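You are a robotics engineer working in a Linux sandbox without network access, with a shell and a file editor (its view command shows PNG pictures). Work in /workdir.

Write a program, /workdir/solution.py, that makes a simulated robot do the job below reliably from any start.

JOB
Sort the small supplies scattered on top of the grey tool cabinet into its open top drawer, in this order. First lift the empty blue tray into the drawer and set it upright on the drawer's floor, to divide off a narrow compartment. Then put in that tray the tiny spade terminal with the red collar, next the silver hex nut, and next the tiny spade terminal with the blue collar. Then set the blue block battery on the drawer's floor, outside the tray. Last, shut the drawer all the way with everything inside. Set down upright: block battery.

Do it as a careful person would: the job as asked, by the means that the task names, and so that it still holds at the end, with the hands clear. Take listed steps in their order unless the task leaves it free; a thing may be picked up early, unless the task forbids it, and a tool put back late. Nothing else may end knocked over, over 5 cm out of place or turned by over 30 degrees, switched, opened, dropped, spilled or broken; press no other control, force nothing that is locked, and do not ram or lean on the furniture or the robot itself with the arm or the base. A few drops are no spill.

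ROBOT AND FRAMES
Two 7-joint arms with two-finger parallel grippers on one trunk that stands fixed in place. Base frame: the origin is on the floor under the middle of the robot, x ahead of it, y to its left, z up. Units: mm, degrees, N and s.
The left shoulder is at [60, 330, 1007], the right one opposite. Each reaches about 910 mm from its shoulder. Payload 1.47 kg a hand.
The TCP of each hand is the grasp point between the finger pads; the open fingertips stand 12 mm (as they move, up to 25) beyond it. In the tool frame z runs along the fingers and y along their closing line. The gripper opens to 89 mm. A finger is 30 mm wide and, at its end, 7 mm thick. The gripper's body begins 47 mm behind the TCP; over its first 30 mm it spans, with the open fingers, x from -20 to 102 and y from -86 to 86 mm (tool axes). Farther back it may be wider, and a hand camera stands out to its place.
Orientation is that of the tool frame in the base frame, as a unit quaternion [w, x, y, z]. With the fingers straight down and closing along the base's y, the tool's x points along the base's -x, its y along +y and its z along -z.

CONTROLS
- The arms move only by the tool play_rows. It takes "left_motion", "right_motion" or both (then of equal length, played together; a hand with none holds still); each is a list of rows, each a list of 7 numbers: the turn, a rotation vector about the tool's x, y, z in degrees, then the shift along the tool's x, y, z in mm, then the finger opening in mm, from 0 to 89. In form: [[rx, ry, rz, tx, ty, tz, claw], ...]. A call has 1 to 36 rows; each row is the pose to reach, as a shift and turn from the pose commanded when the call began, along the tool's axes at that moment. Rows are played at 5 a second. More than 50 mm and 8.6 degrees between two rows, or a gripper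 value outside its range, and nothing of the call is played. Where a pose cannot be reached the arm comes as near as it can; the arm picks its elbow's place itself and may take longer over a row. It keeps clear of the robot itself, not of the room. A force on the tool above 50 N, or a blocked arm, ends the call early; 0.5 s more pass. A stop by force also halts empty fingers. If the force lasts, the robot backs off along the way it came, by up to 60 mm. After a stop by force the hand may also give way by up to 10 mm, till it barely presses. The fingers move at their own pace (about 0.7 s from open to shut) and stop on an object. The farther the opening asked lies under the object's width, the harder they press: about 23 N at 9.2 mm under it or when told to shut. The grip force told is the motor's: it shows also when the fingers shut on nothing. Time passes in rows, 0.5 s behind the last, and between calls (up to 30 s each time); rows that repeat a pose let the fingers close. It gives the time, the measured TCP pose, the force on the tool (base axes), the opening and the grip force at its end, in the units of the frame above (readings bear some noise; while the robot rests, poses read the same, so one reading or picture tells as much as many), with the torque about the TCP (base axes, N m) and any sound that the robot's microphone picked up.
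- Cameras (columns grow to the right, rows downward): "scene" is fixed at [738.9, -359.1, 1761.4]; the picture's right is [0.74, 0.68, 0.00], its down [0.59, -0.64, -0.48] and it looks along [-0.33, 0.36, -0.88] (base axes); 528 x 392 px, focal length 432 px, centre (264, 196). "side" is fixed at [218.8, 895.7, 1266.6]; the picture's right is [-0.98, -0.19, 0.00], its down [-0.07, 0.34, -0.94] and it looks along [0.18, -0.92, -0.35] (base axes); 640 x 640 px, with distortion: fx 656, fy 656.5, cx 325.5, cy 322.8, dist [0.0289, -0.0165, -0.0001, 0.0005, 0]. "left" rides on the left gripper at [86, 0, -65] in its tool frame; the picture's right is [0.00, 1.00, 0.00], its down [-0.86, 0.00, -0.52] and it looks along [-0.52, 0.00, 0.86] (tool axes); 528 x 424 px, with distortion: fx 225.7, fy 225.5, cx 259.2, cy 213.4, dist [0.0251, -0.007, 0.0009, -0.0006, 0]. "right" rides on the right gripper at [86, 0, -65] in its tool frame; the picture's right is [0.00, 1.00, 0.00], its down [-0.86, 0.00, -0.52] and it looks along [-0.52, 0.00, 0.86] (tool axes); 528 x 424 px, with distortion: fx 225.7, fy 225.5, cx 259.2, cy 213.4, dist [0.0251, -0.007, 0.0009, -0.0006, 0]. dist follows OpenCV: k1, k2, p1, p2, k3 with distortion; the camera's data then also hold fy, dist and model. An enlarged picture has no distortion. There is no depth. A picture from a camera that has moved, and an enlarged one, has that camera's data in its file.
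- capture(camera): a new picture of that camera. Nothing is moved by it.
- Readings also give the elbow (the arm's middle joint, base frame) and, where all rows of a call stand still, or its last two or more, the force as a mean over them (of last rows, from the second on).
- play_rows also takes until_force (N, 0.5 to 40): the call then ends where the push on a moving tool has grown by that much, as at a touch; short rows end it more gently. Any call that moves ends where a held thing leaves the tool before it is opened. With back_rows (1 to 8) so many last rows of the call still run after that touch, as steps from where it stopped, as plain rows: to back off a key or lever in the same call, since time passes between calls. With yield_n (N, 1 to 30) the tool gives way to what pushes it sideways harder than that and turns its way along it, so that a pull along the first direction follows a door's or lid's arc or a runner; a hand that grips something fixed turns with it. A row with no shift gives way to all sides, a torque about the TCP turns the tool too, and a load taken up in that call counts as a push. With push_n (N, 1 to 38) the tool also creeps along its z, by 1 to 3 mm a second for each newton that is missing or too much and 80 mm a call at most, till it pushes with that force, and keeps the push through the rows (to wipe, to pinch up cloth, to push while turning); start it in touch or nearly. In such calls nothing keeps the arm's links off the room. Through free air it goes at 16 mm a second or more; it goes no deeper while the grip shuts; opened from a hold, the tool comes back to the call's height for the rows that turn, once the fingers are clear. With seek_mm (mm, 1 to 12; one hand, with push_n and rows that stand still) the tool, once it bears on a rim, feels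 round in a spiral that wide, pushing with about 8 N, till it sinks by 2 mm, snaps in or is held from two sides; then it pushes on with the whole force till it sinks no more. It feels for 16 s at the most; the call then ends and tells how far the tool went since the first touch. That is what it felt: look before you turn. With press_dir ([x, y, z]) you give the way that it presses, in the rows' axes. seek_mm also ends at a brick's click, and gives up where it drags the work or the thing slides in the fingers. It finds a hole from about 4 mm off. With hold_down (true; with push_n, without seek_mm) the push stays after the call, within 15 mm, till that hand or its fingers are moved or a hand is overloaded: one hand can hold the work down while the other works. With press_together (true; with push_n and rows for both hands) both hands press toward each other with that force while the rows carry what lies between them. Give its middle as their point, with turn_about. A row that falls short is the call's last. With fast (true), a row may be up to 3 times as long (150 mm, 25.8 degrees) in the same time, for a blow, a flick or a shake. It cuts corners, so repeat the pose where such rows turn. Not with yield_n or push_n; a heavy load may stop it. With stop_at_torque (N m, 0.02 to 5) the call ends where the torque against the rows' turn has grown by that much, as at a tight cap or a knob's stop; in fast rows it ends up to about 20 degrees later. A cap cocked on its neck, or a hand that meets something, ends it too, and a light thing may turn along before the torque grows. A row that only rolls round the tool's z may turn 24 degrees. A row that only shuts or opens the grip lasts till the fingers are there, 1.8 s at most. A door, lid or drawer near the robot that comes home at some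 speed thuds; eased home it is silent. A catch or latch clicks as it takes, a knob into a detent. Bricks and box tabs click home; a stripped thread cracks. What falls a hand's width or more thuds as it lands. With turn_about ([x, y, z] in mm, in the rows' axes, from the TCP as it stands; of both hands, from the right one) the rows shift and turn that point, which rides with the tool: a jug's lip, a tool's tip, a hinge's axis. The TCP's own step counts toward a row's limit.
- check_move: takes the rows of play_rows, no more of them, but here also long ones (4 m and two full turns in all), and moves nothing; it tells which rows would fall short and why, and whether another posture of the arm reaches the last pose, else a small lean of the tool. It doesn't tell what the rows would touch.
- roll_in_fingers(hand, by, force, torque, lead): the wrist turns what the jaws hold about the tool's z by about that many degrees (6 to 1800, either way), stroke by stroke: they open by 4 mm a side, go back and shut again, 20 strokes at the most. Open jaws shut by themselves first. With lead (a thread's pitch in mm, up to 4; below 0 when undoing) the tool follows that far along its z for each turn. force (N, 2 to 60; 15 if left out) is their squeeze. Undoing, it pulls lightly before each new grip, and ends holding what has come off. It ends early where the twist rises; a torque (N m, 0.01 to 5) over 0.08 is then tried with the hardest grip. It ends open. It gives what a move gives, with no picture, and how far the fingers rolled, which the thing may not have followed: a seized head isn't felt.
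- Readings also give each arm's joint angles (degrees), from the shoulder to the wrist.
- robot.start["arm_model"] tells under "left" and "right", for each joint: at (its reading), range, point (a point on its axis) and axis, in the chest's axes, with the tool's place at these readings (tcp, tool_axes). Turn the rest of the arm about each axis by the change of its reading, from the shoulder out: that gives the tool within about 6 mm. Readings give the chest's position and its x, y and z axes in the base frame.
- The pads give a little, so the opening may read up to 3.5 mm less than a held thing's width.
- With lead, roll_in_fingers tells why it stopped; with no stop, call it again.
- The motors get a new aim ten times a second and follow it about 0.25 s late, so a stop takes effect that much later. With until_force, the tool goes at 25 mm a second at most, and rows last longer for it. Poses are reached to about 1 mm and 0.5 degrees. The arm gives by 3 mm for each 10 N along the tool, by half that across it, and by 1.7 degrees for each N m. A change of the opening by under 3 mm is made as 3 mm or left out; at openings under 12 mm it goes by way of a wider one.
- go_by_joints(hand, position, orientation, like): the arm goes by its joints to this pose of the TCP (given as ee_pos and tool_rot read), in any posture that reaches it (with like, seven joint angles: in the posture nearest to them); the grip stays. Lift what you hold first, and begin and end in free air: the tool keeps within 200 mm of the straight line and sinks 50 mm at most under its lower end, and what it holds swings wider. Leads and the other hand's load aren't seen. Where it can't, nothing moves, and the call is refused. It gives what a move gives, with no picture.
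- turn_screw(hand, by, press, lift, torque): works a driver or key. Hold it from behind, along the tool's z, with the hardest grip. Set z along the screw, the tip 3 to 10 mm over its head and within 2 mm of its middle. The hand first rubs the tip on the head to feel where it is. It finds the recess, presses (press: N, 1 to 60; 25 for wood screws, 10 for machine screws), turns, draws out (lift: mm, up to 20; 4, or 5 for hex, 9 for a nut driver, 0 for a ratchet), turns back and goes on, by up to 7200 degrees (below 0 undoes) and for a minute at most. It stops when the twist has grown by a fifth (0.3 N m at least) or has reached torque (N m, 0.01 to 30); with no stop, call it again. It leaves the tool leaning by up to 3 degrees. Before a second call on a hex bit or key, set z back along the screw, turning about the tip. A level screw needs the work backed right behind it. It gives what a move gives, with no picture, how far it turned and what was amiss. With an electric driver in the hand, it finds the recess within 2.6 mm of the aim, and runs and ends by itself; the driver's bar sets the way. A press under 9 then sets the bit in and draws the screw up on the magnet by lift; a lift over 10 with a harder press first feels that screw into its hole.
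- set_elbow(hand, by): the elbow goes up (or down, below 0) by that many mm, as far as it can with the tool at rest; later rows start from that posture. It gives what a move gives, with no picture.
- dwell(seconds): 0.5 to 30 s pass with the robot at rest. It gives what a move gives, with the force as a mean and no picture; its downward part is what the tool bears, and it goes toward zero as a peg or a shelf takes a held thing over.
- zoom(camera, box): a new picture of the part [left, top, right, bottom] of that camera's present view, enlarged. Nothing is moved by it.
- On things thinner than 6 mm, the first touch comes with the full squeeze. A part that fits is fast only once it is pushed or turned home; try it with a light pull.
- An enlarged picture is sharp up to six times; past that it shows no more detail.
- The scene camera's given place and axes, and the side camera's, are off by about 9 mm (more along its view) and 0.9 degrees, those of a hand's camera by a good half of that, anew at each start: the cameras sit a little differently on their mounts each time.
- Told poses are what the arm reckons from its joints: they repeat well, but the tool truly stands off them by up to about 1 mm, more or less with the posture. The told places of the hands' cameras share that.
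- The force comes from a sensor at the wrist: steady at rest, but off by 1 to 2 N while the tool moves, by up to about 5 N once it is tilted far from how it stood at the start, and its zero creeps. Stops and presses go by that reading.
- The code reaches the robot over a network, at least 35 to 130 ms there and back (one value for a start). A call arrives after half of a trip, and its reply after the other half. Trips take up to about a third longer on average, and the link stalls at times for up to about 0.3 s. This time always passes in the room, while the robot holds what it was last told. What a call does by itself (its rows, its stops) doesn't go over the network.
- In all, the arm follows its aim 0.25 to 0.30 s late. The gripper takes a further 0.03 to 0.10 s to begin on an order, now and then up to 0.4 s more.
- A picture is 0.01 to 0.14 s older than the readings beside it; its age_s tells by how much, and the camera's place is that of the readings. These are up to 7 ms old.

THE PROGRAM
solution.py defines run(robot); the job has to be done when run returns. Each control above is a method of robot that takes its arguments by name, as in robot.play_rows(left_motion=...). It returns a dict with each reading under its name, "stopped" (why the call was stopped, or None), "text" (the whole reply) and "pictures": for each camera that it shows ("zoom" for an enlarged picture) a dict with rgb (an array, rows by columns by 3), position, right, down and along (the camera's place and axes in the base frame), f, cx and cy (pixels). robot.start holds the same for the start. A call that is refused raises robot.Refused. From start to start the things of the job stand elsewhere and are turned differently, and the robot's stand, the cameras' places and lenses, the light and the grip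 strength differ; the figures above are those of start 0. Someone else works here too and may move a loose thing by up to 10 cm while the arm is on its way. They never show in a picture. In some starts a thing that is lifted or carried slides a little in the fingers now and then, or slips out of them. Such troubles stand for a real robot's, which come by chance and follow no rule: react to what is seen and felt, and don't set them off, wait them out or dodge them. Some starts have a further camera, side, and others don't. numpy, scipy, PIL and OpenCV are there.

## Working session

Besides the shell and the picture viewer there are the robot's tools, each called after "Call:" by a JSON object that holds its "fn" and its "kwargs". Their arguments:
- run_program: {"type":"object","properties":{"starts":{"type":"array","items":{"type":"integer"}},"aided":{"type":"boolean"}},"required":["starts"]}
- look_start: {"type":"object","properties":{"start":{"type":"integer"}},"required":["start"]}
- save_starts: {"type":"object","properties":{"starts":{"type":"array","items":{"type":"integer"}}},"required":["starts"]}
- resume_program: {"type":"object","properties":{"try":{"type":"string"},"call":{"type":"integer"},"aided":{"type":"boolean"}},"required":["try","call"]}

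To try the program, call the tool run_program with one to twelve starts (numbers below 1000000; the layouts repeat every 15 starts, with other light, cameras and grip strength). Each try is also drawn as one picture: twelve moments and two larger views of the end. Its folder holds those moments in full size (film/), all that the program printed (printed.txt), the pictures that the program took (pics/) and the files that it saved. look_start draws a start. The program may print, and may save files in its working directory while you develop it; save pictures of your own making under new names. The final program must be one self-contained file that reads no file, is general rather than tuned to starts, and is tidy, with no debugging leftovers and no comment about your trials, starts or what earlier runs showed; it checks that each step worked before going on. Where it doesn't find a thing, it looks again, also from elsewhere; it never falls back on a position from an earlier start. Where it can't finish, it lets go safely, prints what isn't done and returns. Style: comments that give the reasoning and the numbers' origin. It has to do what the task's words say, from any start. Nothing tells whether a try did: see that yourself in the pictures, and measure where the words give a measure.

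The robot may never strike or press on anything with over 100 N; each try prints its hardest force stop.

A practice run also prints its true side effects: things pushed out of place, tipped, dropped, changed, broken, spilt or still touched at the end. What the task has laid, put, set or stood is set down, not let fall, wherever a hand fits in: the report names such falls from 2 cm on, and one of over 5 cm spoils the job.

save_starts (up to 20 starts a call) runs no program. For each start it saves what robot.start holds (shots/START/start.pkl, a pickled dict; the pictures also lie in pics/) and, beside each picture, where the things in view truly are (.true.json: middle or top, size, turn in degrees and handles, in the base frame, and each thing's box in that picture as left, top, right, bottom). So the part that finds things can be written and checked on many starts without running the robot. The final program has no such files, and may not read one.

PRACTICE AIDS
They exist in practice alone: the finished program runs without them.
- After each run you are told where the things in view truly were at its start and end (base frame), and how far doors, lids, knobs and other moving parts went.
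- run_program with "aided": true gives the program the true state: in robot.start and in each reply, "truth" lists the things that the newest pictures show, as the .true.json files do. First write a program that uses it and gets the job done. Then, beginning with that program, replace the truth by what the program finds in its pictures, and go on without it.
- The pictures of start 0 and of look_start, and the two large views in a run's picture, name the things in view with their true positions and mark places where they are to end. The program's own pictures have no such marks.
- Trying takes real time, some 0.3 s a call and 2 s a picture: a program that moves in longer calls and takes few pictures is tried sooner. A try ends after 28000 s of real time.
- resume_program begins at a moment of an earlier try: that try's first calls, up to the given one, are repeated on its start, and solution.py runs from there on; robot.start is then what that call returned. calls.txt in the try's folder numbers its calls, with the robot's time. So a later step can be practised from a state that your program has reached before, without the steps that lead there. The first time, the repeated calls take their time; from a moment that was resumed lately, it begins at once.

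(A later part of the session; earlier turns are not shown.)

```bash
cd /workdir; mkdir -p dev; cat > dev/truth.py <<'E'
import json,glob,pickle
def truth(s):
    T={}
    for f in sorted(glob.glob(f'/workdir/shots/{s}/pics/000_*.true.json')):
        for t in json.load(open(f))['things']:
            T.setdefault(t['name'],t)
    return T
def start(s): return pickle.load(open(f'/workdir/shots/{s}/start.pkl','rb'))
if __name__=='__main__':
    for s in range(20):
        st=start(s)
        print('==',s,list(st['pictures']),st['left_ee_pos'],st['right_ee_pos'],st['left_tool_rot'],st['right_tool_rot'],st['chest position'],st['pictures']['scene']['position'])
        for n,t in truth(s).items():
            print('  ',n,{k:v for k,v in t.items() if k not in('name','box','moves','tilt')})
E
python3 dev/truth.py
```

```text
== 0 ['scene', 'right', 'left', 'side'] [366.4, 137.8, 1225.9] [279.9, -155.3, 1297.0] [0.0, 0.0, 1.0, 0.0] [0.0, 0.0, 1.0, 0.0] [-0.0, 0.1, 1007.0] [ 738.9 -359.1 1761.4]
   small parts tray {'centre': [645.0, -172.0, 971.0], 'size': [130.0, 90.0, 22.0], 'yaw': -86.0, 'foot_top_z': [960.0, 982.0]}
   top tool cabinet drawer inside {'top': [431.0, 60.0, 799.0], 'size': [600.0, 402.0], 'yaw': -90.0}
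   red spade terminal {'centre': [691.0, -38.0, 962.0], 'size': [22.0, 7.0, 5.0], 'yaw': -138.0, 'foot_top_z': [959.0, 965.0]}
   hex nut {'centre': [541.0, -165.0, 962.0], 'size': [12.0, 10.0, 5.0], 'yaw': -175.0, 'foot_top_z': [960.0, 965.0]}
   blue spade terminal {'centre': [566.0, 22.0, 962.0], 'size': [22.0, 7.0, 5.0], 'yaw': -131.0, 'foot_top_z': [959.0, 965.0]}
   block battery {'centre': [446.0, -210.0, 984.0], 'size': [26.0, 18.0, 48.0], 'yaw': 24.0, 'foot_top_z': [960.0, 1008.0]}
   top tool cabinet drawer {'centre': [331.0, 60.0, 841.0], 'handles': [[178.0, 60.0, 912.0]], 'axis': [-1.0, 0.0, 0.0], 'now': 200.0, 'shut_open': [0.0, 375.0]}
   kitchen scale tare button {'centre': [626.0, 75.0, 979.0], 'handles': [[626.0, 75.0, 981.0]], 'axis': [0.0, 0.0, -1.0], 'now': -0.0, 'shut_open': [0.0, 2.0]}
   hex key set {'centre': [370.0, 115.0, 813.0], 'size': [105.0, 36.0, 28.0], 'yaw': -72.0, 'foot_top_z': [799.0, 827.0]}
   tape measure {'centre': [334.0, 273.0, 832.0], 'size': [72.0, 32.0, 67.0], 'yaw': -105.0, 'foot_top_z': [798.0, 866.0]}
   kitchen scale {'centre': [710.0, 133.0, 969.0], 'size': [170.0, 220.0, 18.0], 'yaw': -88.0, 'foot_top_z': [960.0, 978.0]}
== 1 ['scene', 'right', 'left', 'side'] [341.0, 191.8, 1198.4] [292.7, -130.9, 1294.4] [0.0, 0.001, 1.0, 0.0] [0.0, 0.0, 1.0, 0.0] [-0.0, -0.0, 1007.0] [ 701.6  711.5 1582.6]
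   small parts tray {'centre': [618.0, 32.0, 971.0], 'size': [130.0, 90.0, 22.0], 'yaw': -98.0, 'foot_top_z': [960.0, 982.0]}
   top tool cabinet drawer inside {'top': [431.0, 60.0, 799.0], 'size': [600.0, 402.0], 'yaw': -90.0}
   red spade terminal {'centre': [462.0, -7.0, 962.0], 'size': [22.0, 7.0, 5.0], 'yaw': 81.0, 'foot_top_z': [959.0, 965.0]}
   hex nut {'centre': [505.0, -49.0, 962.0], 'size': [12.0, 10.0, 5.0], 'yaw': -5.0, 'foot_top_z': [960.0, 965.0]}
   blue spade terminal {'centre': [539.0, -14.0, 962.0], 'size': [22.0, 7.0, 5.0], 'yaw': -109.0, 'foot_top_z': [959.0, 965.0]}
   block battery {'centre': [449.0, 148.0, 984.0], 'size': [26.0, 18.0, 48.0], 'yaw': -143.0, 'foot_top_z': [960.0, 1008.0]}
   top tool cabinet drawer {'centre': [331.0, 60.0, 841.0], 'handles': [[178.0, 60.0, 912.0]], 'axis': [-1.0, 0.0, 0.0], 'now': 200.0, 'shut_open': [0.0, 375.0]}
   kitchen scale tare button {'centre': [626.0, 231.0, 979.0], 'handles': [[626.0, 231.0, 981.0]], 'axis': [0.0, 0.0, -1.0], 'now': -0.0, 'shut_open': [0.0, 2.0]}
   tape measure {'centre': [334.0, 273.0, 832.0], 'size': [72.0, 32.0, 67.0], 'yaw': -105.0, 'foot_top_z': [798.0, 866.0]}
   hex key set {'centre': [370.0, 115.0, 813.0], 'size': [105.0, 36.0, 28.0], 'yaw': -72.0, 'foot_top_z': [799.0, 827.0]}
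   kitchen scale {'centre': [710.0, 289.0, 969.0], 'size': [170.0, 220.0, 18.0], 'yaw': -88.0, 'foot_top_z': [960.0, 978.0]}
== 2 ['scene', 'right', 'left', 'side'] [352.4, 172.0, 1208.8] [376.8, -109.1, 1231.2] [0.0, -0.001, 1.0, -0.001] [0.0, -0.001, 1.0, -0.002] [0.0, 0.0, 1007.0] [ 593.9  607.  1730.7]
   small parts tray {'centre': [603.0, 150.0, 971.0], 'size': [130.0, 90.0, 22.0], 'yaw': -2.0, 'foot_top_z': [960.0, 982.0]}
   top tool cabinet drawer inside {'top': [431.0, 60.0, 799.0], 'size': [600.0, 402.0], 'yaw': -90.0}
   red spade terminal {'centre': [501.0, 142.0, 962.0], 'size': [22.0, 7.0, 5.0], 'yaw': 45.0, 'foot_top_z': [959.0, 965.0]}
   hex nut {'centre': [553.0, 16.0, 962.0], 'size': [12.0, 10.0, 5.0], 'yaw': 140.0, 'foot_top_z': [960.0, 965.0]}
   blue spade terminal {'centre': [461.0, -87.0, 962.0], 'size': [22.0, 7.0, 5.0], 'yaw': -80.0, 'foot_top_z': [959.0, 965.0]}
   block battery {'centre': [502.0, -201.0, 984.0], 'size': [26.0, 18.0, 48.0], 'yaw': 42.0, 'foot_top_z': [960.0, 1008.0]}
   top tool cabinet drawer {'centre': [331.0, 60.0, 841.0], 'handles': [[178.0, 60.0, 912.0]], 'axis': [-1.0, 0.0, 0.0], 'now': 200.0, 'shut_open': [0.0, 375.0]}
   kitchen scale tare button {'centre': [626.0, 256.0, 979.0], 'handles': [[626.0, 256.0, 981.0]], 'axis': [0.0, 0.0, -1.0], 'now': -0.0, 'shut_open': [0.0, 2.0]}
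   tape measure {'centre': [334.0, 273.0, 832.0], 'size': [72.0, 32.0, 67.0], 'yaw': -105.0, 'foot_top_z': [798.0, 866.0]}
   hex key set {'centre': [370.0, 115.0, 813.0], 'size': [105.0, 36.0, 28.0], 'yaw': -72.0, 'foot_top_z': [799.0, 827.0]}
   marker pen {'centre': [321.0, -73.0, 808.0], 'size': [135.0, 20.0, 18.0], 'yaw': -109.0, 'foot_top_z': [799.0, 817.0]}
== 3 ['scene', 'right', 'left', 'side'] [343.9, 187.4, 1271.1] [303.8, -102.3, 1266.2] [0.0, 0.0, 1.0, 0.0] [0.0, 0.0, 1.0, 0.0] [0.0, -0.1, 1007.0] [ 688.6  119.4 1891. ]
   small parts tray {'centre': [637.0, -48.0, 971.0], 'size': [130.0, 90.0, 22.0], 'yaw': 13.0, 'foot_top_z': [960.0, 982.0]}
   top tool cabinet drawer inside {'top': [431.0, 60.0, 799.0], 'size': [600.0, 402.0], 'yaw': -90.0}
   red spade terminal {'centre': [511.0, 45.0, 962.0], 'size': [22.0, 7.0, 5.0], 'yaw': -27.0, 'foot_top_z': [959.0, 965.0]}
   hex nut {'centre': [527.0, 155.0, 962.0], 'size': [12.0, 10.0, 5.0], 'yaw': 27.0, 'foot_top_z': [960.0, 965.0]}
   blue spade terminal {'centre': [595.0, -146.0, 962.0], 'size': [22.0, 7.0, 5.0], 'yaw': 2.0, 'foot_top_z': [959.0, 965.0]}
   block battery {'centre': [468.0, 18.0, 984.0], 'size': [26.0, 18.0, 48.0], 'yaw': -16.0, 'foot_top_z': [960.0, 1008.0]}
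   top tool cabinet drawer {'centre': [331.0, 60.0, 841.0], 'handles': [[178.0, 60.0, 912.0]], 'axis': [-1.0, 0.0, 0.0], 'now': 200.0, 'shut_open': [0.0, 375.0]}
   kitchen scale tare button {'centre': [626.0, 121.0, 979.0], 'handles': [[626.0, 121.0, 981.0]], 'axis': [0.0, 0.0, -1.0], 'now': -0.0, 'shut_open': [0.0, 2.0]}
== 4 ['scene', 'right', 'left', 'side'] [359.6, 154.4, 1230.2] [366.9, -136.4, 1219.5] [0.0, 0.001, 1.0, -0.001] [-0.001, 0.0, 1.0, 0.0] [-0.1, 0.0, 1007.1] [ 547.5  723.4 1555.5]
   small parts tray {'centre': [587.0, 6.0, 971.0], 'size': [130.0, 90.0, 22.0], 'yaw': 9.0, 'foot_top_z': [960.0, 982.0]}
   top tool cabinet drawer inside {'top': [431.0, 10.0, 799.0], 'size': [600.0, 402.0], 'yaw': -90.0}
   red spade terminal {'centre': [515.0, 289.0, 962.0], 'size': [22.0, 7.0, 5.0], 'yaw': 17.0, 'foot_top_z': [959.0, 965.0]}
   hex nut {'centre': [456.0, -9.0, 962.0], 'size': [12.0, 10.0, 5.0], 'yaw': -123.0, 'foot_top_z': [960.0, 965.0]}
   blue spade terminal {'centre': [569.0, -99.0, 962.0], 'size': [22.0, 7.0, 5.0], 'yaw': 10.0, 'foot_top_z': [959.0, 965.0]}
   block battery {'centre': [699.0, -106.0, 984.0], 'size': [26.0, 18.0, 48.0], 'yaw': 41.0, 'foot_top_z': [960.0, 1008.0]}
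   top tool cabinet drawer {'centre': [331.0, 10.0, 841.0], 'handles': [[178.0, 10.0, 912.0]], 'axis': [-1.0, 0.0, 0.0], 'now': 200.0, 'shut_open': [0.0, 375.0]}
   kitchen scale tare button {'centre': [578.0, 152.0, 979.0], 'handles': [[578.0, 152.0, 981.0]], 'axis': [0.0, 0.0, -1.0], 'now': -0.0, 'shut_open': [0.0, 2.0]}
   kitchen scale {'centre': [662.0, 210.0, 969.0], 'size': [170.0, 220.0, 18.0], 'yaw': -88.0, 'foot_top_z': [960.0, 978.0]}
   tape measure {'centre': [334.0, 223.0, 832.0], 'size': [72.0, 32.0, 67.0], 'yaw': -105.0, 'foot_top_z': [798.0, 866.0]}
   marker pen {'centre': [321.0, -123.0, 808.0], 'size': [135.0, 20.0, 18.0], 'yaw': -109.0, 'foot_top_z': [799.0, 817.0]}
   hex key set {'centre': [370.0, 65.0, 813.0], 'size': [105.0, 36.0, 28.0], 'yaw': -72.0, 'foot_top_z': [799.0, 827.0]}
   flat screwdriver {'centre': [533.0, -103.0, 814.0], 'size': [214.0, 34.0, 31.0], 'yaw': -70.0, 'foot_top_z': [799.0, 830.0], 'handles': [[511.0, -46.0, 814.0]]}
== 5 ['scene', 'right', 'left', 'side'] [296.6, 121.2, 1279.1] [272.2, -168.4, 1256.4] [0.0, 0.0, 1.0, 0.0] [0.0, -0.001, 1.0, 0.0] [-0.1, -0.0, 1007.0] [ 592.5  614.2 1719.9]
   small parts tray {'centre': [635.0, -85.0, 971.0], 'size': [130.0, 90.0, 22.0], 'yaw': 73.0, 'foot_top_z': [960.0, 982.0]}
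   top tool cabinet drawer inside {'top': [431.0, 60.0, 799.0], 'size': [600.0, 402.0], 'yaw': -90.0}
   red spade terminal {'centre': [500.0, 148.0, 962.0], 'size': [22.0, 7.0, 5.0], 'yaw': -100.0, 'foot_top_z': [959.0, 965.0]}
   hex nut {'centre': [603.0, -194.0, 962.0], 'size': [12.0, 10.0, 5.0], 'yaw': -29.0, 'foot_top_z': [960.0, 965.0]}
   blue spade terminal {'centre': [528.0, -56.0, 962.0], 'size': [22.0, 7.0, 5.0], 'yaw': 109.0, 'foot_top_z': [959.0, 965.0]}
   block battery {'centre': [471.0, -185.0, 984.0], 'size': [26.0, 18.0, 48.0], 'yaw': 48.0, 'foot_top_z': [960.0, 1008.0]}
   top tool cabinet drawer {'centre': [331.0, 60.0, 841.0], 'handles': [[178.0, 60.0, 912.0]], 'axis': [-1.0, 0.0, 0.0], 'now': 200.0, 'shut_open': [0.0, 375.0]}
== 6 ['scene', 'right', 'left', 'side'] [321.4, 222.6, 1289.9] [382.6, -83.5, 1172.8] [0.001, 0.001, 1.0, -0.001] [0.0, 0.0, 1.0, 0.0] [-0.1, -0.0, 1007.1] [ 742.2  641.3 1644.6]
   small parts tray {'centre': [679.0, 7.0, 971.0], 'size': [130.0, 90.0, 22.0], 'yaw': 13.0, 'foot_top_z': [960.0, 982.0]}
   top tool cabinet drawer inside {'top': [431.0, 60.0, 799.0], 'size': [600.0, 402.0], 'yaw': -90.0}
   red spade terminal {'centre': [653.0, 122.0, 962.0], 'size': [22.0, 7.0, 5.0], 'yaw': -78.0, 'foot_top_z': [959.0, 965.0]}
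   hex nut {'centre': [469.0, 342.0, 962.0], 'size': [12.0, 10.0, 5.0], 'yaw': -37.0, 'foot_top_z': [960.0, 965.0]}
   blue spade terminal {'centre': [481.0, 194.0, 962.0], 'size': [22.0, 7.0, 5.0], 'yaw': 115.0, 'foot_top_z': [959.0, 965.0]}
   block battery {'centre': [564.0, -181.0, 984.0], 'size': [26.0, 18.0, 48.0], 'yaw': 32.0, 'foot_top_z': [960.0, 1008.0]}
   top tool cabinet drawer {'centre': [331.0, 60.0, 841.0], 'handles': [[178.0, 60.0, 912.0]], 'axis': [-1.0, 0.0, 0.0], 'now': 200.0, 'shut_open': [0.0, 375.0]}
   marker pen {'centre': [321.0, -73.0, 808.0], 'size': [135.0, 20.0, 18.0], 'yaw': -109.0, 'foot_top_z': [799.0, 817.0]}
   flat screwdriver {'centre': [533.0, -53.0, 814.0], 'size': [214.0, 34.0, 31.0], 'yaw': -70.0, 'foot_top_z': [799.0, 830.0], 'handles': [[511.0, 4.0, 814.0]]}
   hex key set {'centre': [370.0, 115.0, 813.0], 'size': [105.0, 36.0, 28.0], 'yaw': -72.0, 'foot_top_z': [799.0, 827.0]}
   kitchen scale tare button {'centre': [626.0, 241.0, 979.0], 'handles': [[626.0, 241.0, 981.0]], 'axis': [0.0, 0.0, -1.0], 'now': -0.0, 'shut_open': [0.0, 2.0]}
== 7 ['scene', 'right', 'left', 'side'] [361.4, 151.1, 1252.6] [328.6, -212.7, 1252.9] [0.0, 0.0, 1.0, 0.0] [0.0, 0.0, 1.0, 0.0] [0.1, 0.1, 1006.9] [ 737.1  561.  1673.9]
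   small parts tray {'centre': [675.0, -165.0, 971.0], 'size': [130.0, 90.0, 22.0], 'yaw': -131.0, 'foot_top_z': [960.0, 982.0]}
   top tool cabinet drawer inside {'top': [431.0, 10.0, 799.0], 'size': [600.0, 402.0], 'yaw': -90.0}
   red spade terminal {'centre': [527.0, 228.0, 962.0], 'size': [22.0, 7.0, 5.0], 'yaw': -110.0, 'foot_top_z': [959.0, 965.0]}
   hex nut {'centre': [553.0, 160.0, 962.0], 'size': [12.0, 10.0, 5.0], 'yaw': -82.0, 'foot_top_z': [960.0, 965.0]}
   blue spade terminal {'centre': [682.0, -289.0, 962.0], 'size': [22.0, 7.0, 5.0], 'yaw': 132.0, 'foot_top_z': [959.0, 965.0]}
   block battery {'centre': [474.0, -217.0, 984.0], 'size': [26.0, 18.0, 48.0], 'yaw': 83.0, 'foot_top_z': [960.0, 1008.0]}
   top tool cabinet drawer {'centre': [331.0, 10.0, 841.0], 'handles': [[178.0, 10.0, 912.0]], 'axis': [-1.0, 0.0, 0.0], 'now': 200.0, 'shut_open': [0.0, 375.0]}
   kitchen scale tare button {'centre': [626.0, 15.0, 979.0], 'handles': [[626.0, 15.0, 981.0]], 'axis': [0.0, 0.0, -1.0], 'now': -0.0, 'shut_open': [0.0, 2.0]}
   tape measure {'centre': [334.0, 223.0, 832.0], 'size': [72.0, 32.0, 67.0], 'yaw': -105.0, 'foot_top_z': [798.0, 866.0]}
   hex key set {'centre': [370.0, 65.0, 813.0], 'size': [105.0, 36.0, 28.0], 'yaw': -72.0, 'foot_top_z': [799.0, 827.0]}
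== 8 ['scene', 'right', 'left', 'side'] [294.6, 126.0, 1275.4] [378.9, -99.2, 1223.0] [-0.001, 0.0, 1.0, 0.0] [0.0, 0.0, 1.0, 0.0] [-0.2, 0.1, 1007.0] [ 722.8  515.  1770.2]
   small parts tray {'centre': [712.0, -65.0, 971.0], 'size': [130.0, 90.0, 22.0], 'yaw': -67.0, 'foot_top_z': [960.0, 982.0]}
   top tool cabinet drawer inside {'top': [431.0, 60.0, 799.0], 'size': [600.0, 402.0], 'yaw': -90.0}
   red spade terminal {'centre': [517.0, 358.0, 962.0], 'size': [22.0, 7.0, 5.0], 'yaw': 25.0, 'foot_top_z': [959.0, 965.0]}
   hex nut {'centre': [440.0, 69.0, 962.0], 'size': [12.0, 10.0, 5.0], 'yaw': -26.0, 'foot_top_z': [960.0, 965.0]}
   blue spade terminal {'centre': [562.0, 12.0, 962.0], 'size': [22.0, 7.0, 5.0], 'yaw': 80.0, 'foot_top_z': [959.0, 965.0]}
   block battery {'centre': [539.0, -220.0, 984.0], 'size': [26.0, 18.0, 48.0], 'yaw': -176.0, 'foot_top_z': [960.0, 1008.0]}
   top tool cabinet drawer {'centre': [331.0, 60.0, 841.0], 'handles': [[178.0, 60.0, 912.0]], 'axis': [-1.0, 0.0, 0.0], 'now': 200.0, 'shut_open': [0.0, 375.0]}
   marker pen {'centre': [321.0, -73.0, 808.0], 'size': [135.0, 20.0, 18.0], 'yaw': -109.0, 'foot_top_z': [799.0, 817.0]}
   flat screwdriver {'centre': [533.0, -53.0, 814.0], 'size': [214.0, 34.0, 31.0], 'yaw': -70.0, 'foot_top_z': [799.0, 830.0], 'handles': [[511.0, 4.0, 814.0]]}
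== 9 ['scene', 'right', 'left', 'side'] [321.4, 222.7, 1193.9] [386.1, -63.4, 1206.3] [0.0, 0.0, 1.0, 0.0] [0.0, 0.001, 1.0, 0.001] [-0.0, 0.1, 1006.9] [ 677.9  683.6 1626.6]
   small parts tray {'centre': [594.0, 68.0, 971.0], 'size': [130.0, 90.0, 22.0], 'yaw': 141.0, 'foot_top_z': [960.0, 982.0]}
   top tool cabinet drawer inside {'top': [431.0, 60.0, 799.0], 'size': [600.0, 402.0], 'yaw': -90.0}
   red spade terminal {'centre': [444.0, 318.0, 962.0], 'size': [22.0, 7.0, 5.0], 'yaw': -107.0, 'foot_top_z': [959.0, 965.0]}
   hex nut {'centre': [646.0, 168.0, 962.0], 'size': [12.0, 10.0, 5.0], 'yaw': -32.0, 'foot_top_z': [960.0, 965.0]}
   blue spade terminal {'centre': [539.0, -80.0, 962.0], 'size': [22.0, 7.0, 5.0], 'yaw': 96.0, 'foot_top_z': [959.0, 965.0]}
   block battery {'centre': [483.0, 42.0, 984.0], 'size': [26.0, 18.0, 48.0], 'yaw': 127.0, 'foot_top_z': [960.0, 1008.0]}
   top tool cabinet drawer {'centre': [331.0, 60.0, 841.0], 'handles': [[178.0, 60.0, 912.0]], 'axis': [-1.0, 0.0, 0.0], 'now': 200.0, 'shut_open': [0.0, 375.0]}
   tape measure {'centre': [334.0, 273.0, 832.0], 'size': [72.0, 32.0, 67.0], 'yaw': -105.0, 'foot_top_z': [798.0, 866.0]}
   kitchen scale tare button {'centre': [626.0, 236.0, 979.0], 'handles': [[626.0, 236.0, 981.0]], 'axis': [0.0, 0.0, -1.0], 'now': -0.0, 'shut_open': [0.0, 2.0]}
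   hex key set {'centre': [370.0, 115.0, 813.0], 'size': [105.0, 36.0, 28.0], 'yaw': -72.0, 'foot_top_z': [799.0, 827.0]}
   marker pen {'centre': [321.0, -73.0, 808.0], 'size': [135.0, 20.0, 18.0], 'yaw': -109.0, 'foot_top_z': [799.0, 817.0]}
== 10 ['scene', 'right', 'left', 'side'] [337.8, 197.5, 1202.1] [305.2, -99.4, 1260.4] [0.0, 0.0, 1.0, 0.0] [0.0, 0.001, 1.0, 0.0] [0.0, -0.1, 1006.9] [ 571.4  748.9 1638.8]
   small parts tray {'centre': [620.0, -35.0, 971.0], 'size': [130.0, 90.0, 22.0], 'yaw': 20.0, 'foot_top_z': [960.0, 982.0]}
   top tool cabinet drawer inside {'top': [431.0, 60.0, 799.0], 'size': [600.0, 402.0], 'yaw': -90.0}
   red spade terminal {'centre': [447.0, -46.0, 962.0], 'size': [22.0, 7.0, 5.0], 'yaw': 25.0, 'foot_top_z': [959.0, 965.0]}
   hex nut {'centre': [440.0, 164.0, 962.0], 'size': [12.0, 10.0, 5.0], 'yaw': 170.0, 'foot_top_z': [960.0, 965.0]}
   blue spade terminal {'centre': [443.0, -86.0, 962.0], 'size': [22.0, 7.0, 5.0], 'yaw': -125.0, 'foot_top_z': [959.0, 965.0]}
   block battery {'centre': [711.0, -241.0, 984.0], 'size': [26.0, 18.0, 48.0], 'yaw': 95.0, 'foot_top_z': [960.0, 1008.0]}
   top tool cabinet drawer {'centre': [331.0, 60.0, 841.0], 'handles': [[178.0, 60.0, 912.0]], 'axis': [-1.0, 0.0, 0.0], 'now': 200.0, 'shut_open': [0.0, 375.0]}
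   tape measure {'centre': [334.0, 273.0, 832.0], 'size': [72.0, 32.0, 67.0], 'yaw': -105.0, 'foot_top_z': [798.0, 866.0]}
   kitchen scale tare button {'centre': [626.0, 74.0, 979.0], 'handles': [[626.0, 74.0, 981.0]], 'axis': [0.0, 0.0, -1.0], 'now': -0.0, 'shut_open': [0.0, 2.0]}
   hex key set {'centre': [370.0, 115.0, 813.0], 'size': [105.0, 36.0, 28.0], 'yaw': -72.0, 'foot_top_z': [799.0, 827.0]}
   stubby screwdriver {'centre': [533.0, 224.0, 815.0], 'size': [95.0, 36.0, 33.0], 'yaw': -88.0, 'foot_top_z': [799.0, 832.0], 'handles': [[532.0, 250.0, 815.0]]}
   kitchen scale {'centre': [710.0, 132.0, 969.0], 'size': [170.0, 220.0, 18.0], 'yaw': -88.0, 'foot_top_z': [960.0, 978.0]}
== 11 ['scene', 'right', 'left', 'side'] [244.8, 206.5, 1275.0] [317.9, -38.4, 1172.9] [-0.001, 0.002, 1.0, 0.0] [0.0, 0.0, 1.0, 0.0] [0.0, -0.1, 1007.0] [ 111.   723.1 1566.6]
   small parts tray {'centre': [543.0, 71.0, 971.0], 'size': [130.0, 90.0, 22.0], 'yaw': 153.0, 'foot_top_z': [960.0, 982.0]}
   top tool cabinet drawer inside {'top': [431.0, 60.0, 799.0], 'size': [600.0, 402.0], 'yaw': -90.0}
   red spade terminal {'centre': [551.0, 213.0, 962.0], 'size': [22.0, 7.0, 5.0], 'yaw': 61.0, 'foot_top_z': [959.0, 965.0]}
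   hex nut {'centre': [640.0, 195.0, 962.0], 'size': [12.0, 10.0, 5.0], 'yaw': 165.0, 'foot_top_z': [960.0, 965.0]}
   blue spade terminal {'centre': [671.0, 183.0, 962.0], 'size': [22.0, 7.0, 5.0], 'yaw': 101.0, 'foot_top_z': [959.0, 965.0]}
   block battery {'centre': [549.0, 173.0, 984.0], 'size': [26.0, 18.0, 48.0], 'yaw': 9.0, 'foot_top_z': [960.0, 1008.0]}
   top tool cabinet drawer {'centre': [331.0, 60.0, 841.0], 'handles': [[178.0, 60.0, 912.0]], 'axis': [-1.0, 0.0, 0.0], 'now': 200.0, 'shut_open': [0.0, 375.0]}
   marker pen {'centre': [321.0, -73.0, 808.0], 'size': [135.0, 20.0, 18.0], 'yaw': -109.0, 'foot_top_z': [799.0, 817.0]}
   hex key set {'centre': [370.0, 115.0, 813.0], 'size': [105.0, 36.0, 28.0], 'yaw': -72.0, 'foot_top_z': [799.0, 827.0]}
== 12 ['scene', 'right', 'left', 'side'] [360.2, 152.6, 1217.9] [368.5, -132.9, 1248.2] [0.0, 0.0, 1.0, 0.0] [0.0, 0.0, 1.0, 0.0] [0.0, 0.0, 1007.1] [ 585.3  665.4 1676.2]
   small parts tray {'centre': [543.0, -39.0, 971.0], 'size': [130.0, 90.0, 22.0], 'yaw': 102.0, 'foot_top_z': [960.0, 982.0]}
   top tool cabinet drawer inside {'top': [431.0, 60.0, 799.0], 'size': [600.0, 402.0], 'yaw': -90.0}
   red spade terminal {'centre': [590.0, 339.0, 962.0], 'size': [22.0, 7.0, 5.0], 'yaw': -64.0, 'foot_top_z': [959.0, 965.0]}
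   hex nut {'centre': [507.0, -168.0, 962.0], 'size': [12.0, 10.0, 5.0], 'yaw': 165.0, 'foot_top_z': [960.0, 965.0]}
   blue spade terminal {'centre': [432.0, -150.0, 962.0], 'size': [22.0, 7.0, 5.0], 'yaw': -6.0, 'foot_top_z': [959.0, 965.0]}
   block battery {'centre': [683.0, -40.0, 984.0], 'size': [26.0, 18.0, 48.0], 'yaw': -114.0, 'foot_top_z': [960.0, 1008.0]}
   top tool cabinet drawer {'centre': [331.0, 60.0, 841.0], 'handles': [[178.0, 60.0, 912.0]], 'axis': [-1.0, 0.0, 0.0], 'now': 200.0, 'shut_open': [0.0, 375.0]}
   kitchen scale tare button {'centre': [626.0, 137.0, 979.0], 'handles': [[626.0, 137.0, 981.0]], 'axis': [0.0, 0.0, -1.0], 'now': -0.0, 'shut_open': [0.0, 2.0]}
   hex key set {'centre': [370.0, 115.0, 813.0], 'size': [105.0, 36.0, 28.0], 'yaw': -72.0, 'foot_top_z': [799.0, 827.0]}
   tape measure {'centre': [334.0, 273.0, 832.0], 'size': [72.0, 32.0, 67.0], 'yaw': -105.0, 'foot_top_z': [798.0, 866.0]}
   kitchen scale {'centre': [710.0, 195.0, 969.0], 'size': [170.0, 220.0, 18.0], 'yaw': -88.0, 'foot_top_z': [960.0, 978.0]}
   marker pen {'centre': [321.0, -73.0, 808.0], 'size': [135.0, 20.0, 18.0], 'yaw': -109.0, 'foot_top_z': [799.0, 817.0]}
== 13 ['scene', 'right', 'left', 'side'] [288.1, 140.0, 1298.5] [368.0, -135.2, 1234.8] [0.001, -0.001, 1.0, 0.0] [0.001, 0.0, 1.0, 0.0] [0.1, 0.0, 1006.9] [   9.5  794.6 1512.9]
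   small parts tray {'centre': [608.0, -186.0, 971.0], 'size': [130.0, 90.0, 22.0], 'yaw': 95.0, 'foot_top_z': [960.0, 982.0]}
   top tool cabinet drawer inside {'top': [431.0, 60.0, 799.0], 'size': [600.0, 402.0], 'yaw': -90.0}
   red spade terminal {'centre': [677.0, -13.0, 962.0], 'size': [22.0, 7.0, 5.0], 'yaw': 24.0, 'foot_top_z': [959.0, 965.0]}
   hex nut {'centre': [447.0, -76.0, 962.0], 'size': [12.0, 10.0, 5.0], 'yaw': 84.0, 'foot_top_z': [960.0, 965.0]}
   blue spade terminal {'centre': [526.0, 120.0, 962.0], 'size': [22.0, 7.0, 5.0], 'yaw': -133.0, 'foot_top_z': [959.0, 965.0]}
   block battery {'centre': [723.0, -111.0, 984.0], 'size': [26.0, 18.0, 48.0], 'yaw': 73.0, 'foot_top_z': [960.0, 1008.0]}
   top tool cabinet drawer {'centre': [331.0, 60.0, 841.0], 'handles': [[178.0, 60.0, 912.0]], 'axis': [-1.0, 0.0, 0.0], 'now': 200.0, 'shut_open': [0.0, 375.0]}
   marker pen {'centre': [321.0, -73.0, 808.0], 'size': [135.0, 20.0, 18.0], 'yaw': -109.0, 'foot_top_z': [799.0, 817.0]}
   kitchen scale tare button {'centre': [626.0, 109.0, 979.0], 'handles': [[626.0, 109.0, 981.0]], 'axis': [0.0, 0.0, -1.0], 'now': -0.0, 'shut_open': [0.0, 2.0]}
== 14 ['scene', 'right', 'left', 'side'] [308.4, 88.2, 1272.3] [301.6, -108.6, 1269.3] [0.0, 0.0, 1.0, 0.0] [0.0, 0.0, 1.0, 0.0] [-0.1, 0.1, 1007.0] [ 130.2  709.6 1494.1]
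   small parts tray {'centre': [701.0, -169.0, 971.0], 'size': [130.0, 90.0, 22.0], 'yaw': 26.0, 'foot_top_z': [960.0, 982.0]}
   top tool cabinet drawer inside {'top': [431.0, 10.0, 799.0], 'size': [600.0, 402.0], 'yaw': -90.0}
   red spade terminal {'centre': [639.0, -50.0, 962.0], 'size': [22.0, 7.0, 5.0], 'yaw': -76.0, 'foot_top_z': [959.0, 965.0]}
   hex nut {'centre': [518.0, 122.0, 962.0], 'size': [12.0, 10.0, 5.0], 'yaw': -100.0, 'foot_top_z': [960.0, 965.0]}
   blue spade terminal {'centre': [588.0, 60.0, 962.0], 'size': [22.0, 7.0, 5.0], 'yaw': 174.0, 'foot_top_z': [959.0, 965.0]}
   block battery {'centre': [758.0, -34.0, 984.0], 'size': [26.0, 18.0, 48.0], 'yaw': 171.0, 'foot_top_z': [960.0, 1008.0]}
   top tool cabinet drawer {'centre': [331.0, 10.0, 841.0], 'handles': [[178.0, 10.0, 912.0]], 'axis': [-1.0, 0.0, 0.0], 'now': 200.0, 'shut_open': [0.0, 375.0]}
== 15 ['scene', 'right', 'left', 'side'] [382.4, 85.2, 1221.1] [267.9, -176.5, 1233.0] [0.0, 0.0, 1.0, 0.001] [0.0, 0.001, 1.0, -0.001] [-0.1, -0.0, 1007.0] [  47.3  736.8 1487. ]
   small parts tray {'centre': [645.0, -172.0, 971.0], 'size': [130.0, 90.0, 22.0], 'yaw': -86.0, 'foot_top_z': [960.0, 982.0]}
   top tool cabinet drawer inside {'top': [431.0, 60.0, 799.0], 'size': [600.0, 402.0], 'yaw': -90.0}
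   red spade terminal {'centre': [691.0, -38.0, 962.0], 'size': [22.0, 7.0, 5.0], 'yaw': -138.0, 'foot_top_z': [959.0, 965.0]}
   hex nut {'centre': [541.0, -165.0, 962.0], 'size': [12.0, 10.0, 5.0], 'yaw': -175.0, 'foot_top_z': [960.0, 965.0]}
   blue spade terminal {'centre': [566.0, 22.0, 962.0], 'size': [22.0, 7.0, 5.0], 'yaw': -131.0, 'foot_top_z': [959.0, 965.0]}
   block battery {'centre': [446.0, -210.0, 984.0], 'size': [26.0, 18.0, 48.0], 'yaw': 25.0, 'foot_top_z': [960.0, 1008.0]}
   top tool cabinet drawer {'centre': [331.0, 60.0, 841.0], 'handles': [[178.0, 60.0, 912.0]], 'axis': [-1.0, 0.0, 0.0], 'now': 200.0, 'shut_open': [0.0, 375.0]}
   kitchen scale tare button {'centre': [626.0, 75.0, 979.0], 'handles': [[626.0, 75.0, 981.0]], 'axis': [0.0, 0.0, -1.0], 'now': -0.0, 'shut_open': [0.0, 2.0]}
   hex key set {'centre': [370.0, 115.0, 813.0], 'size': [105.0, 36.0, 28.0], 'yaw': -72.0, 'foot_top_z': [799.0, 827.0]}
   kitchen scale {'centre': [710.0, 133.0, 969.0], 'size': [170.0, 220.0, 18.0], 'yaw': -88.0, 'foot_top_z': [960.0, 978.0]}
   tape measure {'centre': [334.0, 273.0, 832.0], 'size': [72.0, 32.0, 67.0], 'yaw': -105.0, 'foot_top_z': [798.0, 866.0]}
   marker pen {'centre': [321.0, -73.0, 808.0], 'size': [135.0, 20.0, 18.0], 'yaw': -109.0, 'foot_top_z': [799.0, 817.0]}
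== 16 ['scene', 'right', 'left', 'side'] [286.6, 142.9, 1286.0] [304.8, -101.5, 1297.2] [0.0, 0.0, 1.0, -0.001] [0.0, 0.001, 1.0, 0.0] [0.1, 0.1, 1006.9] [ 127.4  542.7 1751.6]
   small parts tray {'centre': [618.0, 32.0, 971.0], 'size': [130.0, 90.0, 22.0], 'yaw': -98.0, 'foot_top_z': [960.0, 982.0]}
   top tool cabinet drawer inside {'top': [431.0, 60.0, 799.0], 'size': [600.0, 402.0], 'yaw': -90.0}
   red spade terminal {'centre': [462.0, -7.0, 962.0], 'size': [22.0, 7.0, 5.0], 'yaw': 81.0, 'foot_top_z': [959.0, 965.0]}
   hex nut {'centre': [505.0, -49.0, 962.0], 'size': [12.0, 10.0, 5.0], 'yaw': -5.0, 'foot_top_z': [960.0, 965.0]}
   blue spade terminal {'centre': [539.0, -14.0, 962.0], 'size': [22.0, 7.0, 5.0], 'yaw': -109.0, 'foot_top_z': [959.0, 965.0]}
   block battery {'centre': [449.0, 148.0, 984.0], 'size': [26.0, 18.0, 48.0], 'yaw': -143.0, 'foot_top_z': [960.0, 1008.0]}
   top tool cabinet drawer {'centre': [331.0, 60.0, 841.0], 'handles': [[178.0, 60.0, 912.0]], 'axis': [-1.0, 0.0, 0.0], 'now': 200.0, 'shut_open': [0.0, 375.0]}
== 17 ['scene', 'right', 'left', 'side'] [357.4, 160.5, 1224.8] [373.8, -116.8, 1236.4] [0.0, 0.0, 1.0, 0.0] [0.001, 0.0, 1.0, 0.0] [0.0, -0.1, 1006.9] [ 689.   612.8 1690.8]
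   small parts tray {'centre': [603.0, 150.0, 971.0], 'size': [130.0, 90.0, 22.0], 'yaw': -2.0, 'foot_top_z': [960.0, 982.0]}
   top tool cabinet drawer inside {'top': [431.0, 60.0, 799.0], 'size': [600.0, 402.0], 'yaw': -90.0}
   red spade terminal {'centre': [501.0, 142.0, 962.0], 'size': [22.0, 7.0, 5.0], 'yaw': 45.0, 'foot_top_z': [959.0, 965.0]}
   hex nut {'centre': [553.0, 16.0, 962.0], 'size': [12.0, 10.0, 5.0], 'yaw': 140.0, 'foot_top_z': [960.0, 965.0]}
   blue spade terminal {'centre': [461.0, -87.0, 962.0], 'size': [22.0, 7.0, 5.0], 'yaw': -80.0, 'foot_top_z': [959.0, 965.0]}
   block battery {'centre': [502.0, -201.0, 984.0], 'size': [26.0, 18.0, 48.0], 'yaw': 42.0, 'foot_top_z': [960.0, 1008.0]}
   top tool cabinet drawer {'centre': [331.0, 60.0, 841.0], 'handles': [[178.0, 60.0, 912.0]], 'axis': [-1.0, 0.0, 0.0], 'now': 200.0, 'shut_open': [0.0, 375.0]}
   kitchen scale tare button {'centre': [626.0, 256.0, 979.0], 'handles': [[626.0, 256.0, 981.0]], 'axis': [0.0, 0.0, -1.0], 'now': -0.0, 'shut_open': [0.0, 2.0]}
   tape measure {'centre': [334.0, 273.0, 832.0], 'size': [72.0, 32.0, 67.0], 'yaw': -105.0, 'foot_top_z': [798.0, 866.0]}
   hex key set {'centre': [370.0, 115.0, 813.0], 'size': [105.0, 36.0, 28.0], 'yaw': -72.0, 'foot_top_z': [799.0, 827.0]}
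   marker pen {'centre': [321.0, -73.0, 808.0], 'size': [135.0, 20.0, 18.0], 'yaw': -109.0, 'foot_top_z': [799.0, 817.0]}
== 18 ['scene', 'right', 'left', 'side'] [340.7, 192.6, 1222.9] [305.0, -98.5, 1259.0] [0.0, 0.001, 1.0, 0.001] [0.0, -0.001, 1.0, 0.0] [-0.2, 0.0, 1006.9] [ 731.9  538.1 1725.7]
   small parts tray {'centre': [637.0, -48.0, 971.0], 'size': [130.0, 90.0, 22.0], 'yaw': 13.0, 'foot_top_z': [960.0, 982.0]}
   top tool cabinet drawer inside {'top': [431.0, 60.0, 799.0], 'size': [600.0, 402.0], 'yaw': -90.0}
   red spade terminal {'centre': [511.0, 45.0, 962.0], 'size': [22.0, 7.0, 5.0], 'yaw': -27.0, 'foot_top_z': [959.0, 965.0]}
   hex nut {'centre': [527.0, 155.0, 962.0], 'size': [12.0, 10.0, 5.0], 'yaw': 27.0, 'foot_top_z': [960.0, 965.0]}
   blue spade terminal {'centre': [595.0, -146.0, 962.0], 'size': [22.0, 7.0, 5.0], 'yaw': 2.0, 'foot_top_z': [959.0, 965.0]}
   block battery {'centre': [468.0, 18.0, 984.0], 'size': [26.0, 18.0, 48.0], 'yaw': -16.0, 'foot_top_z': [960.0, 1008.0]}
   top tool cabinet drawer {'centre': [331.0, 60.0, 841.0], 'handles': [[178.0, 60.0, 912.0]], 'axis': [-1.0, 0.0, 0.0], 'now': 200.0, 'shut_open': [0.0, 375.0]}
   kitchen scale tare button {'centre': [626.0, 121.0, 979.0], 'handles': [[626.0, 121.0, 981.0]], 'axis': [0.0, 0.0, -1.0], 'now': -0.0, 'shut_open': [0.0, 2.0]}
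   tape measure {'centre': [334.0, 273.0, 832.0], 'size': [72.0, 32.0, 67.0], 'yaw': -105.0, 'foot_top_z': [798.0, 866.0]}
   hex key set {'centre': [370.0, 115.0, 813.0], 'size': [105.0, 36.0, 28.0], 'yaw': -72.0, 'foot_top_z': [799.0, 827.0]}
   kitchen scale {'centre': [710.0, 179.0, 969.0], 'size': [170.0, 220.0, 18.0], 'yaw': -88.0, 'foot_top_z': [960.0, 978.0]}
== 19 ['scene', 'right', 'left', 'side'] [295.2, 124.5, 1272.6] [357.4, -159.3, 1233.1] [0.0, 0.0, 1.0, 0.0] [0.001, 0.001, 1.0, 0.0] [0.0, -0.0, 1007.0] [ 473.5  546.8 1750.1]
   small parts tray {'centre': [587.0, 6.0, 971.0], 'size': [130.0, 90.0, 22.0], 'yaw': 9.0, 'foot_top_z': [960.0, 982.0]}
   top tool cabinet drawer inside {'top': [431.0, 10.0, 799.0], 'size': [600.0, 402.0], 'yaw': -90.0}
   red spade terminal {'centre': [515.0, 289.0, 962.0], 'size': [22.0, 7.0, 5.0], 'yaw': 17.0, 'foot_top_z': [959.0, 965.0]}
   hex nut {'centre': [456.0, -9.0, 962.0], 'size': [12.0, 10.0, 5.0], 'yaw': -123.0, 'foot_top_z': [960.0, 965.0]}
   blue spade terminal {'centre': [569.0, -99.0, 962.0], 'size': [22.0, 7.0, 5.0], 'yaw': 10.0, 'foot_top_z': [959.0, 965.0]}
   block battery {'centre': [699.0, -106.0, 984.0], 'size': [26.0, 18.0, 48.0], 'yaw': 41.0, 'foot_top_z': [960.0, 1008.0]}
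   top tool cabinet drawer {'centre': [331.0, 10.0, 841.0], 'handles': [[178.0, 10.0, 912.0]], 'axis': [-1.0, 0.0, 0.0], 'now': 200.0, 'shut_open': [0.0, 375.0]}
   kitchen scale tare button {'centre': [578.0, 152.0, 979.0], 'handles': [[578.0, 152.0, 981.0]], 'axis': [0.0, 0.0, -1.0], 'now': -0.0, 'shut_open': [0.0, 2.0]}
   marker pen {'centre': [321.0, -123.0, 808.0], 'size': [135.0, 20.0, 18.0], 'yaw': -109.0, 'foot_top_z': [799.0, 817.0]}
```

```bash
cd /workdir; cat > dev/mont.py <<'E'
import sys; sys.path.insert(0,'/workdir/dev')
from truth import *
import numpy as np, cv2
for cam in ['scene','left','right']:
  for k,ss in enumerate([range(0,9),range(9,18)]):
    ims=[]
    for s in ss:
        im=start(s)['pictures'][cam]['rgb'][:,:,::-1].copy()
        cv2.putText(im,str(s),(5,20),0,0.7,(0,255,255),2)
        ims.append(im)
    cv2.imwrite(f'/workdir/dev/m_{cam}{k}.png',np.vstack([np.hstack(ims[i:i+3]) for i in (0,3,6)]))
E
python3 dev/mont.py
```

```text
(no output)
```

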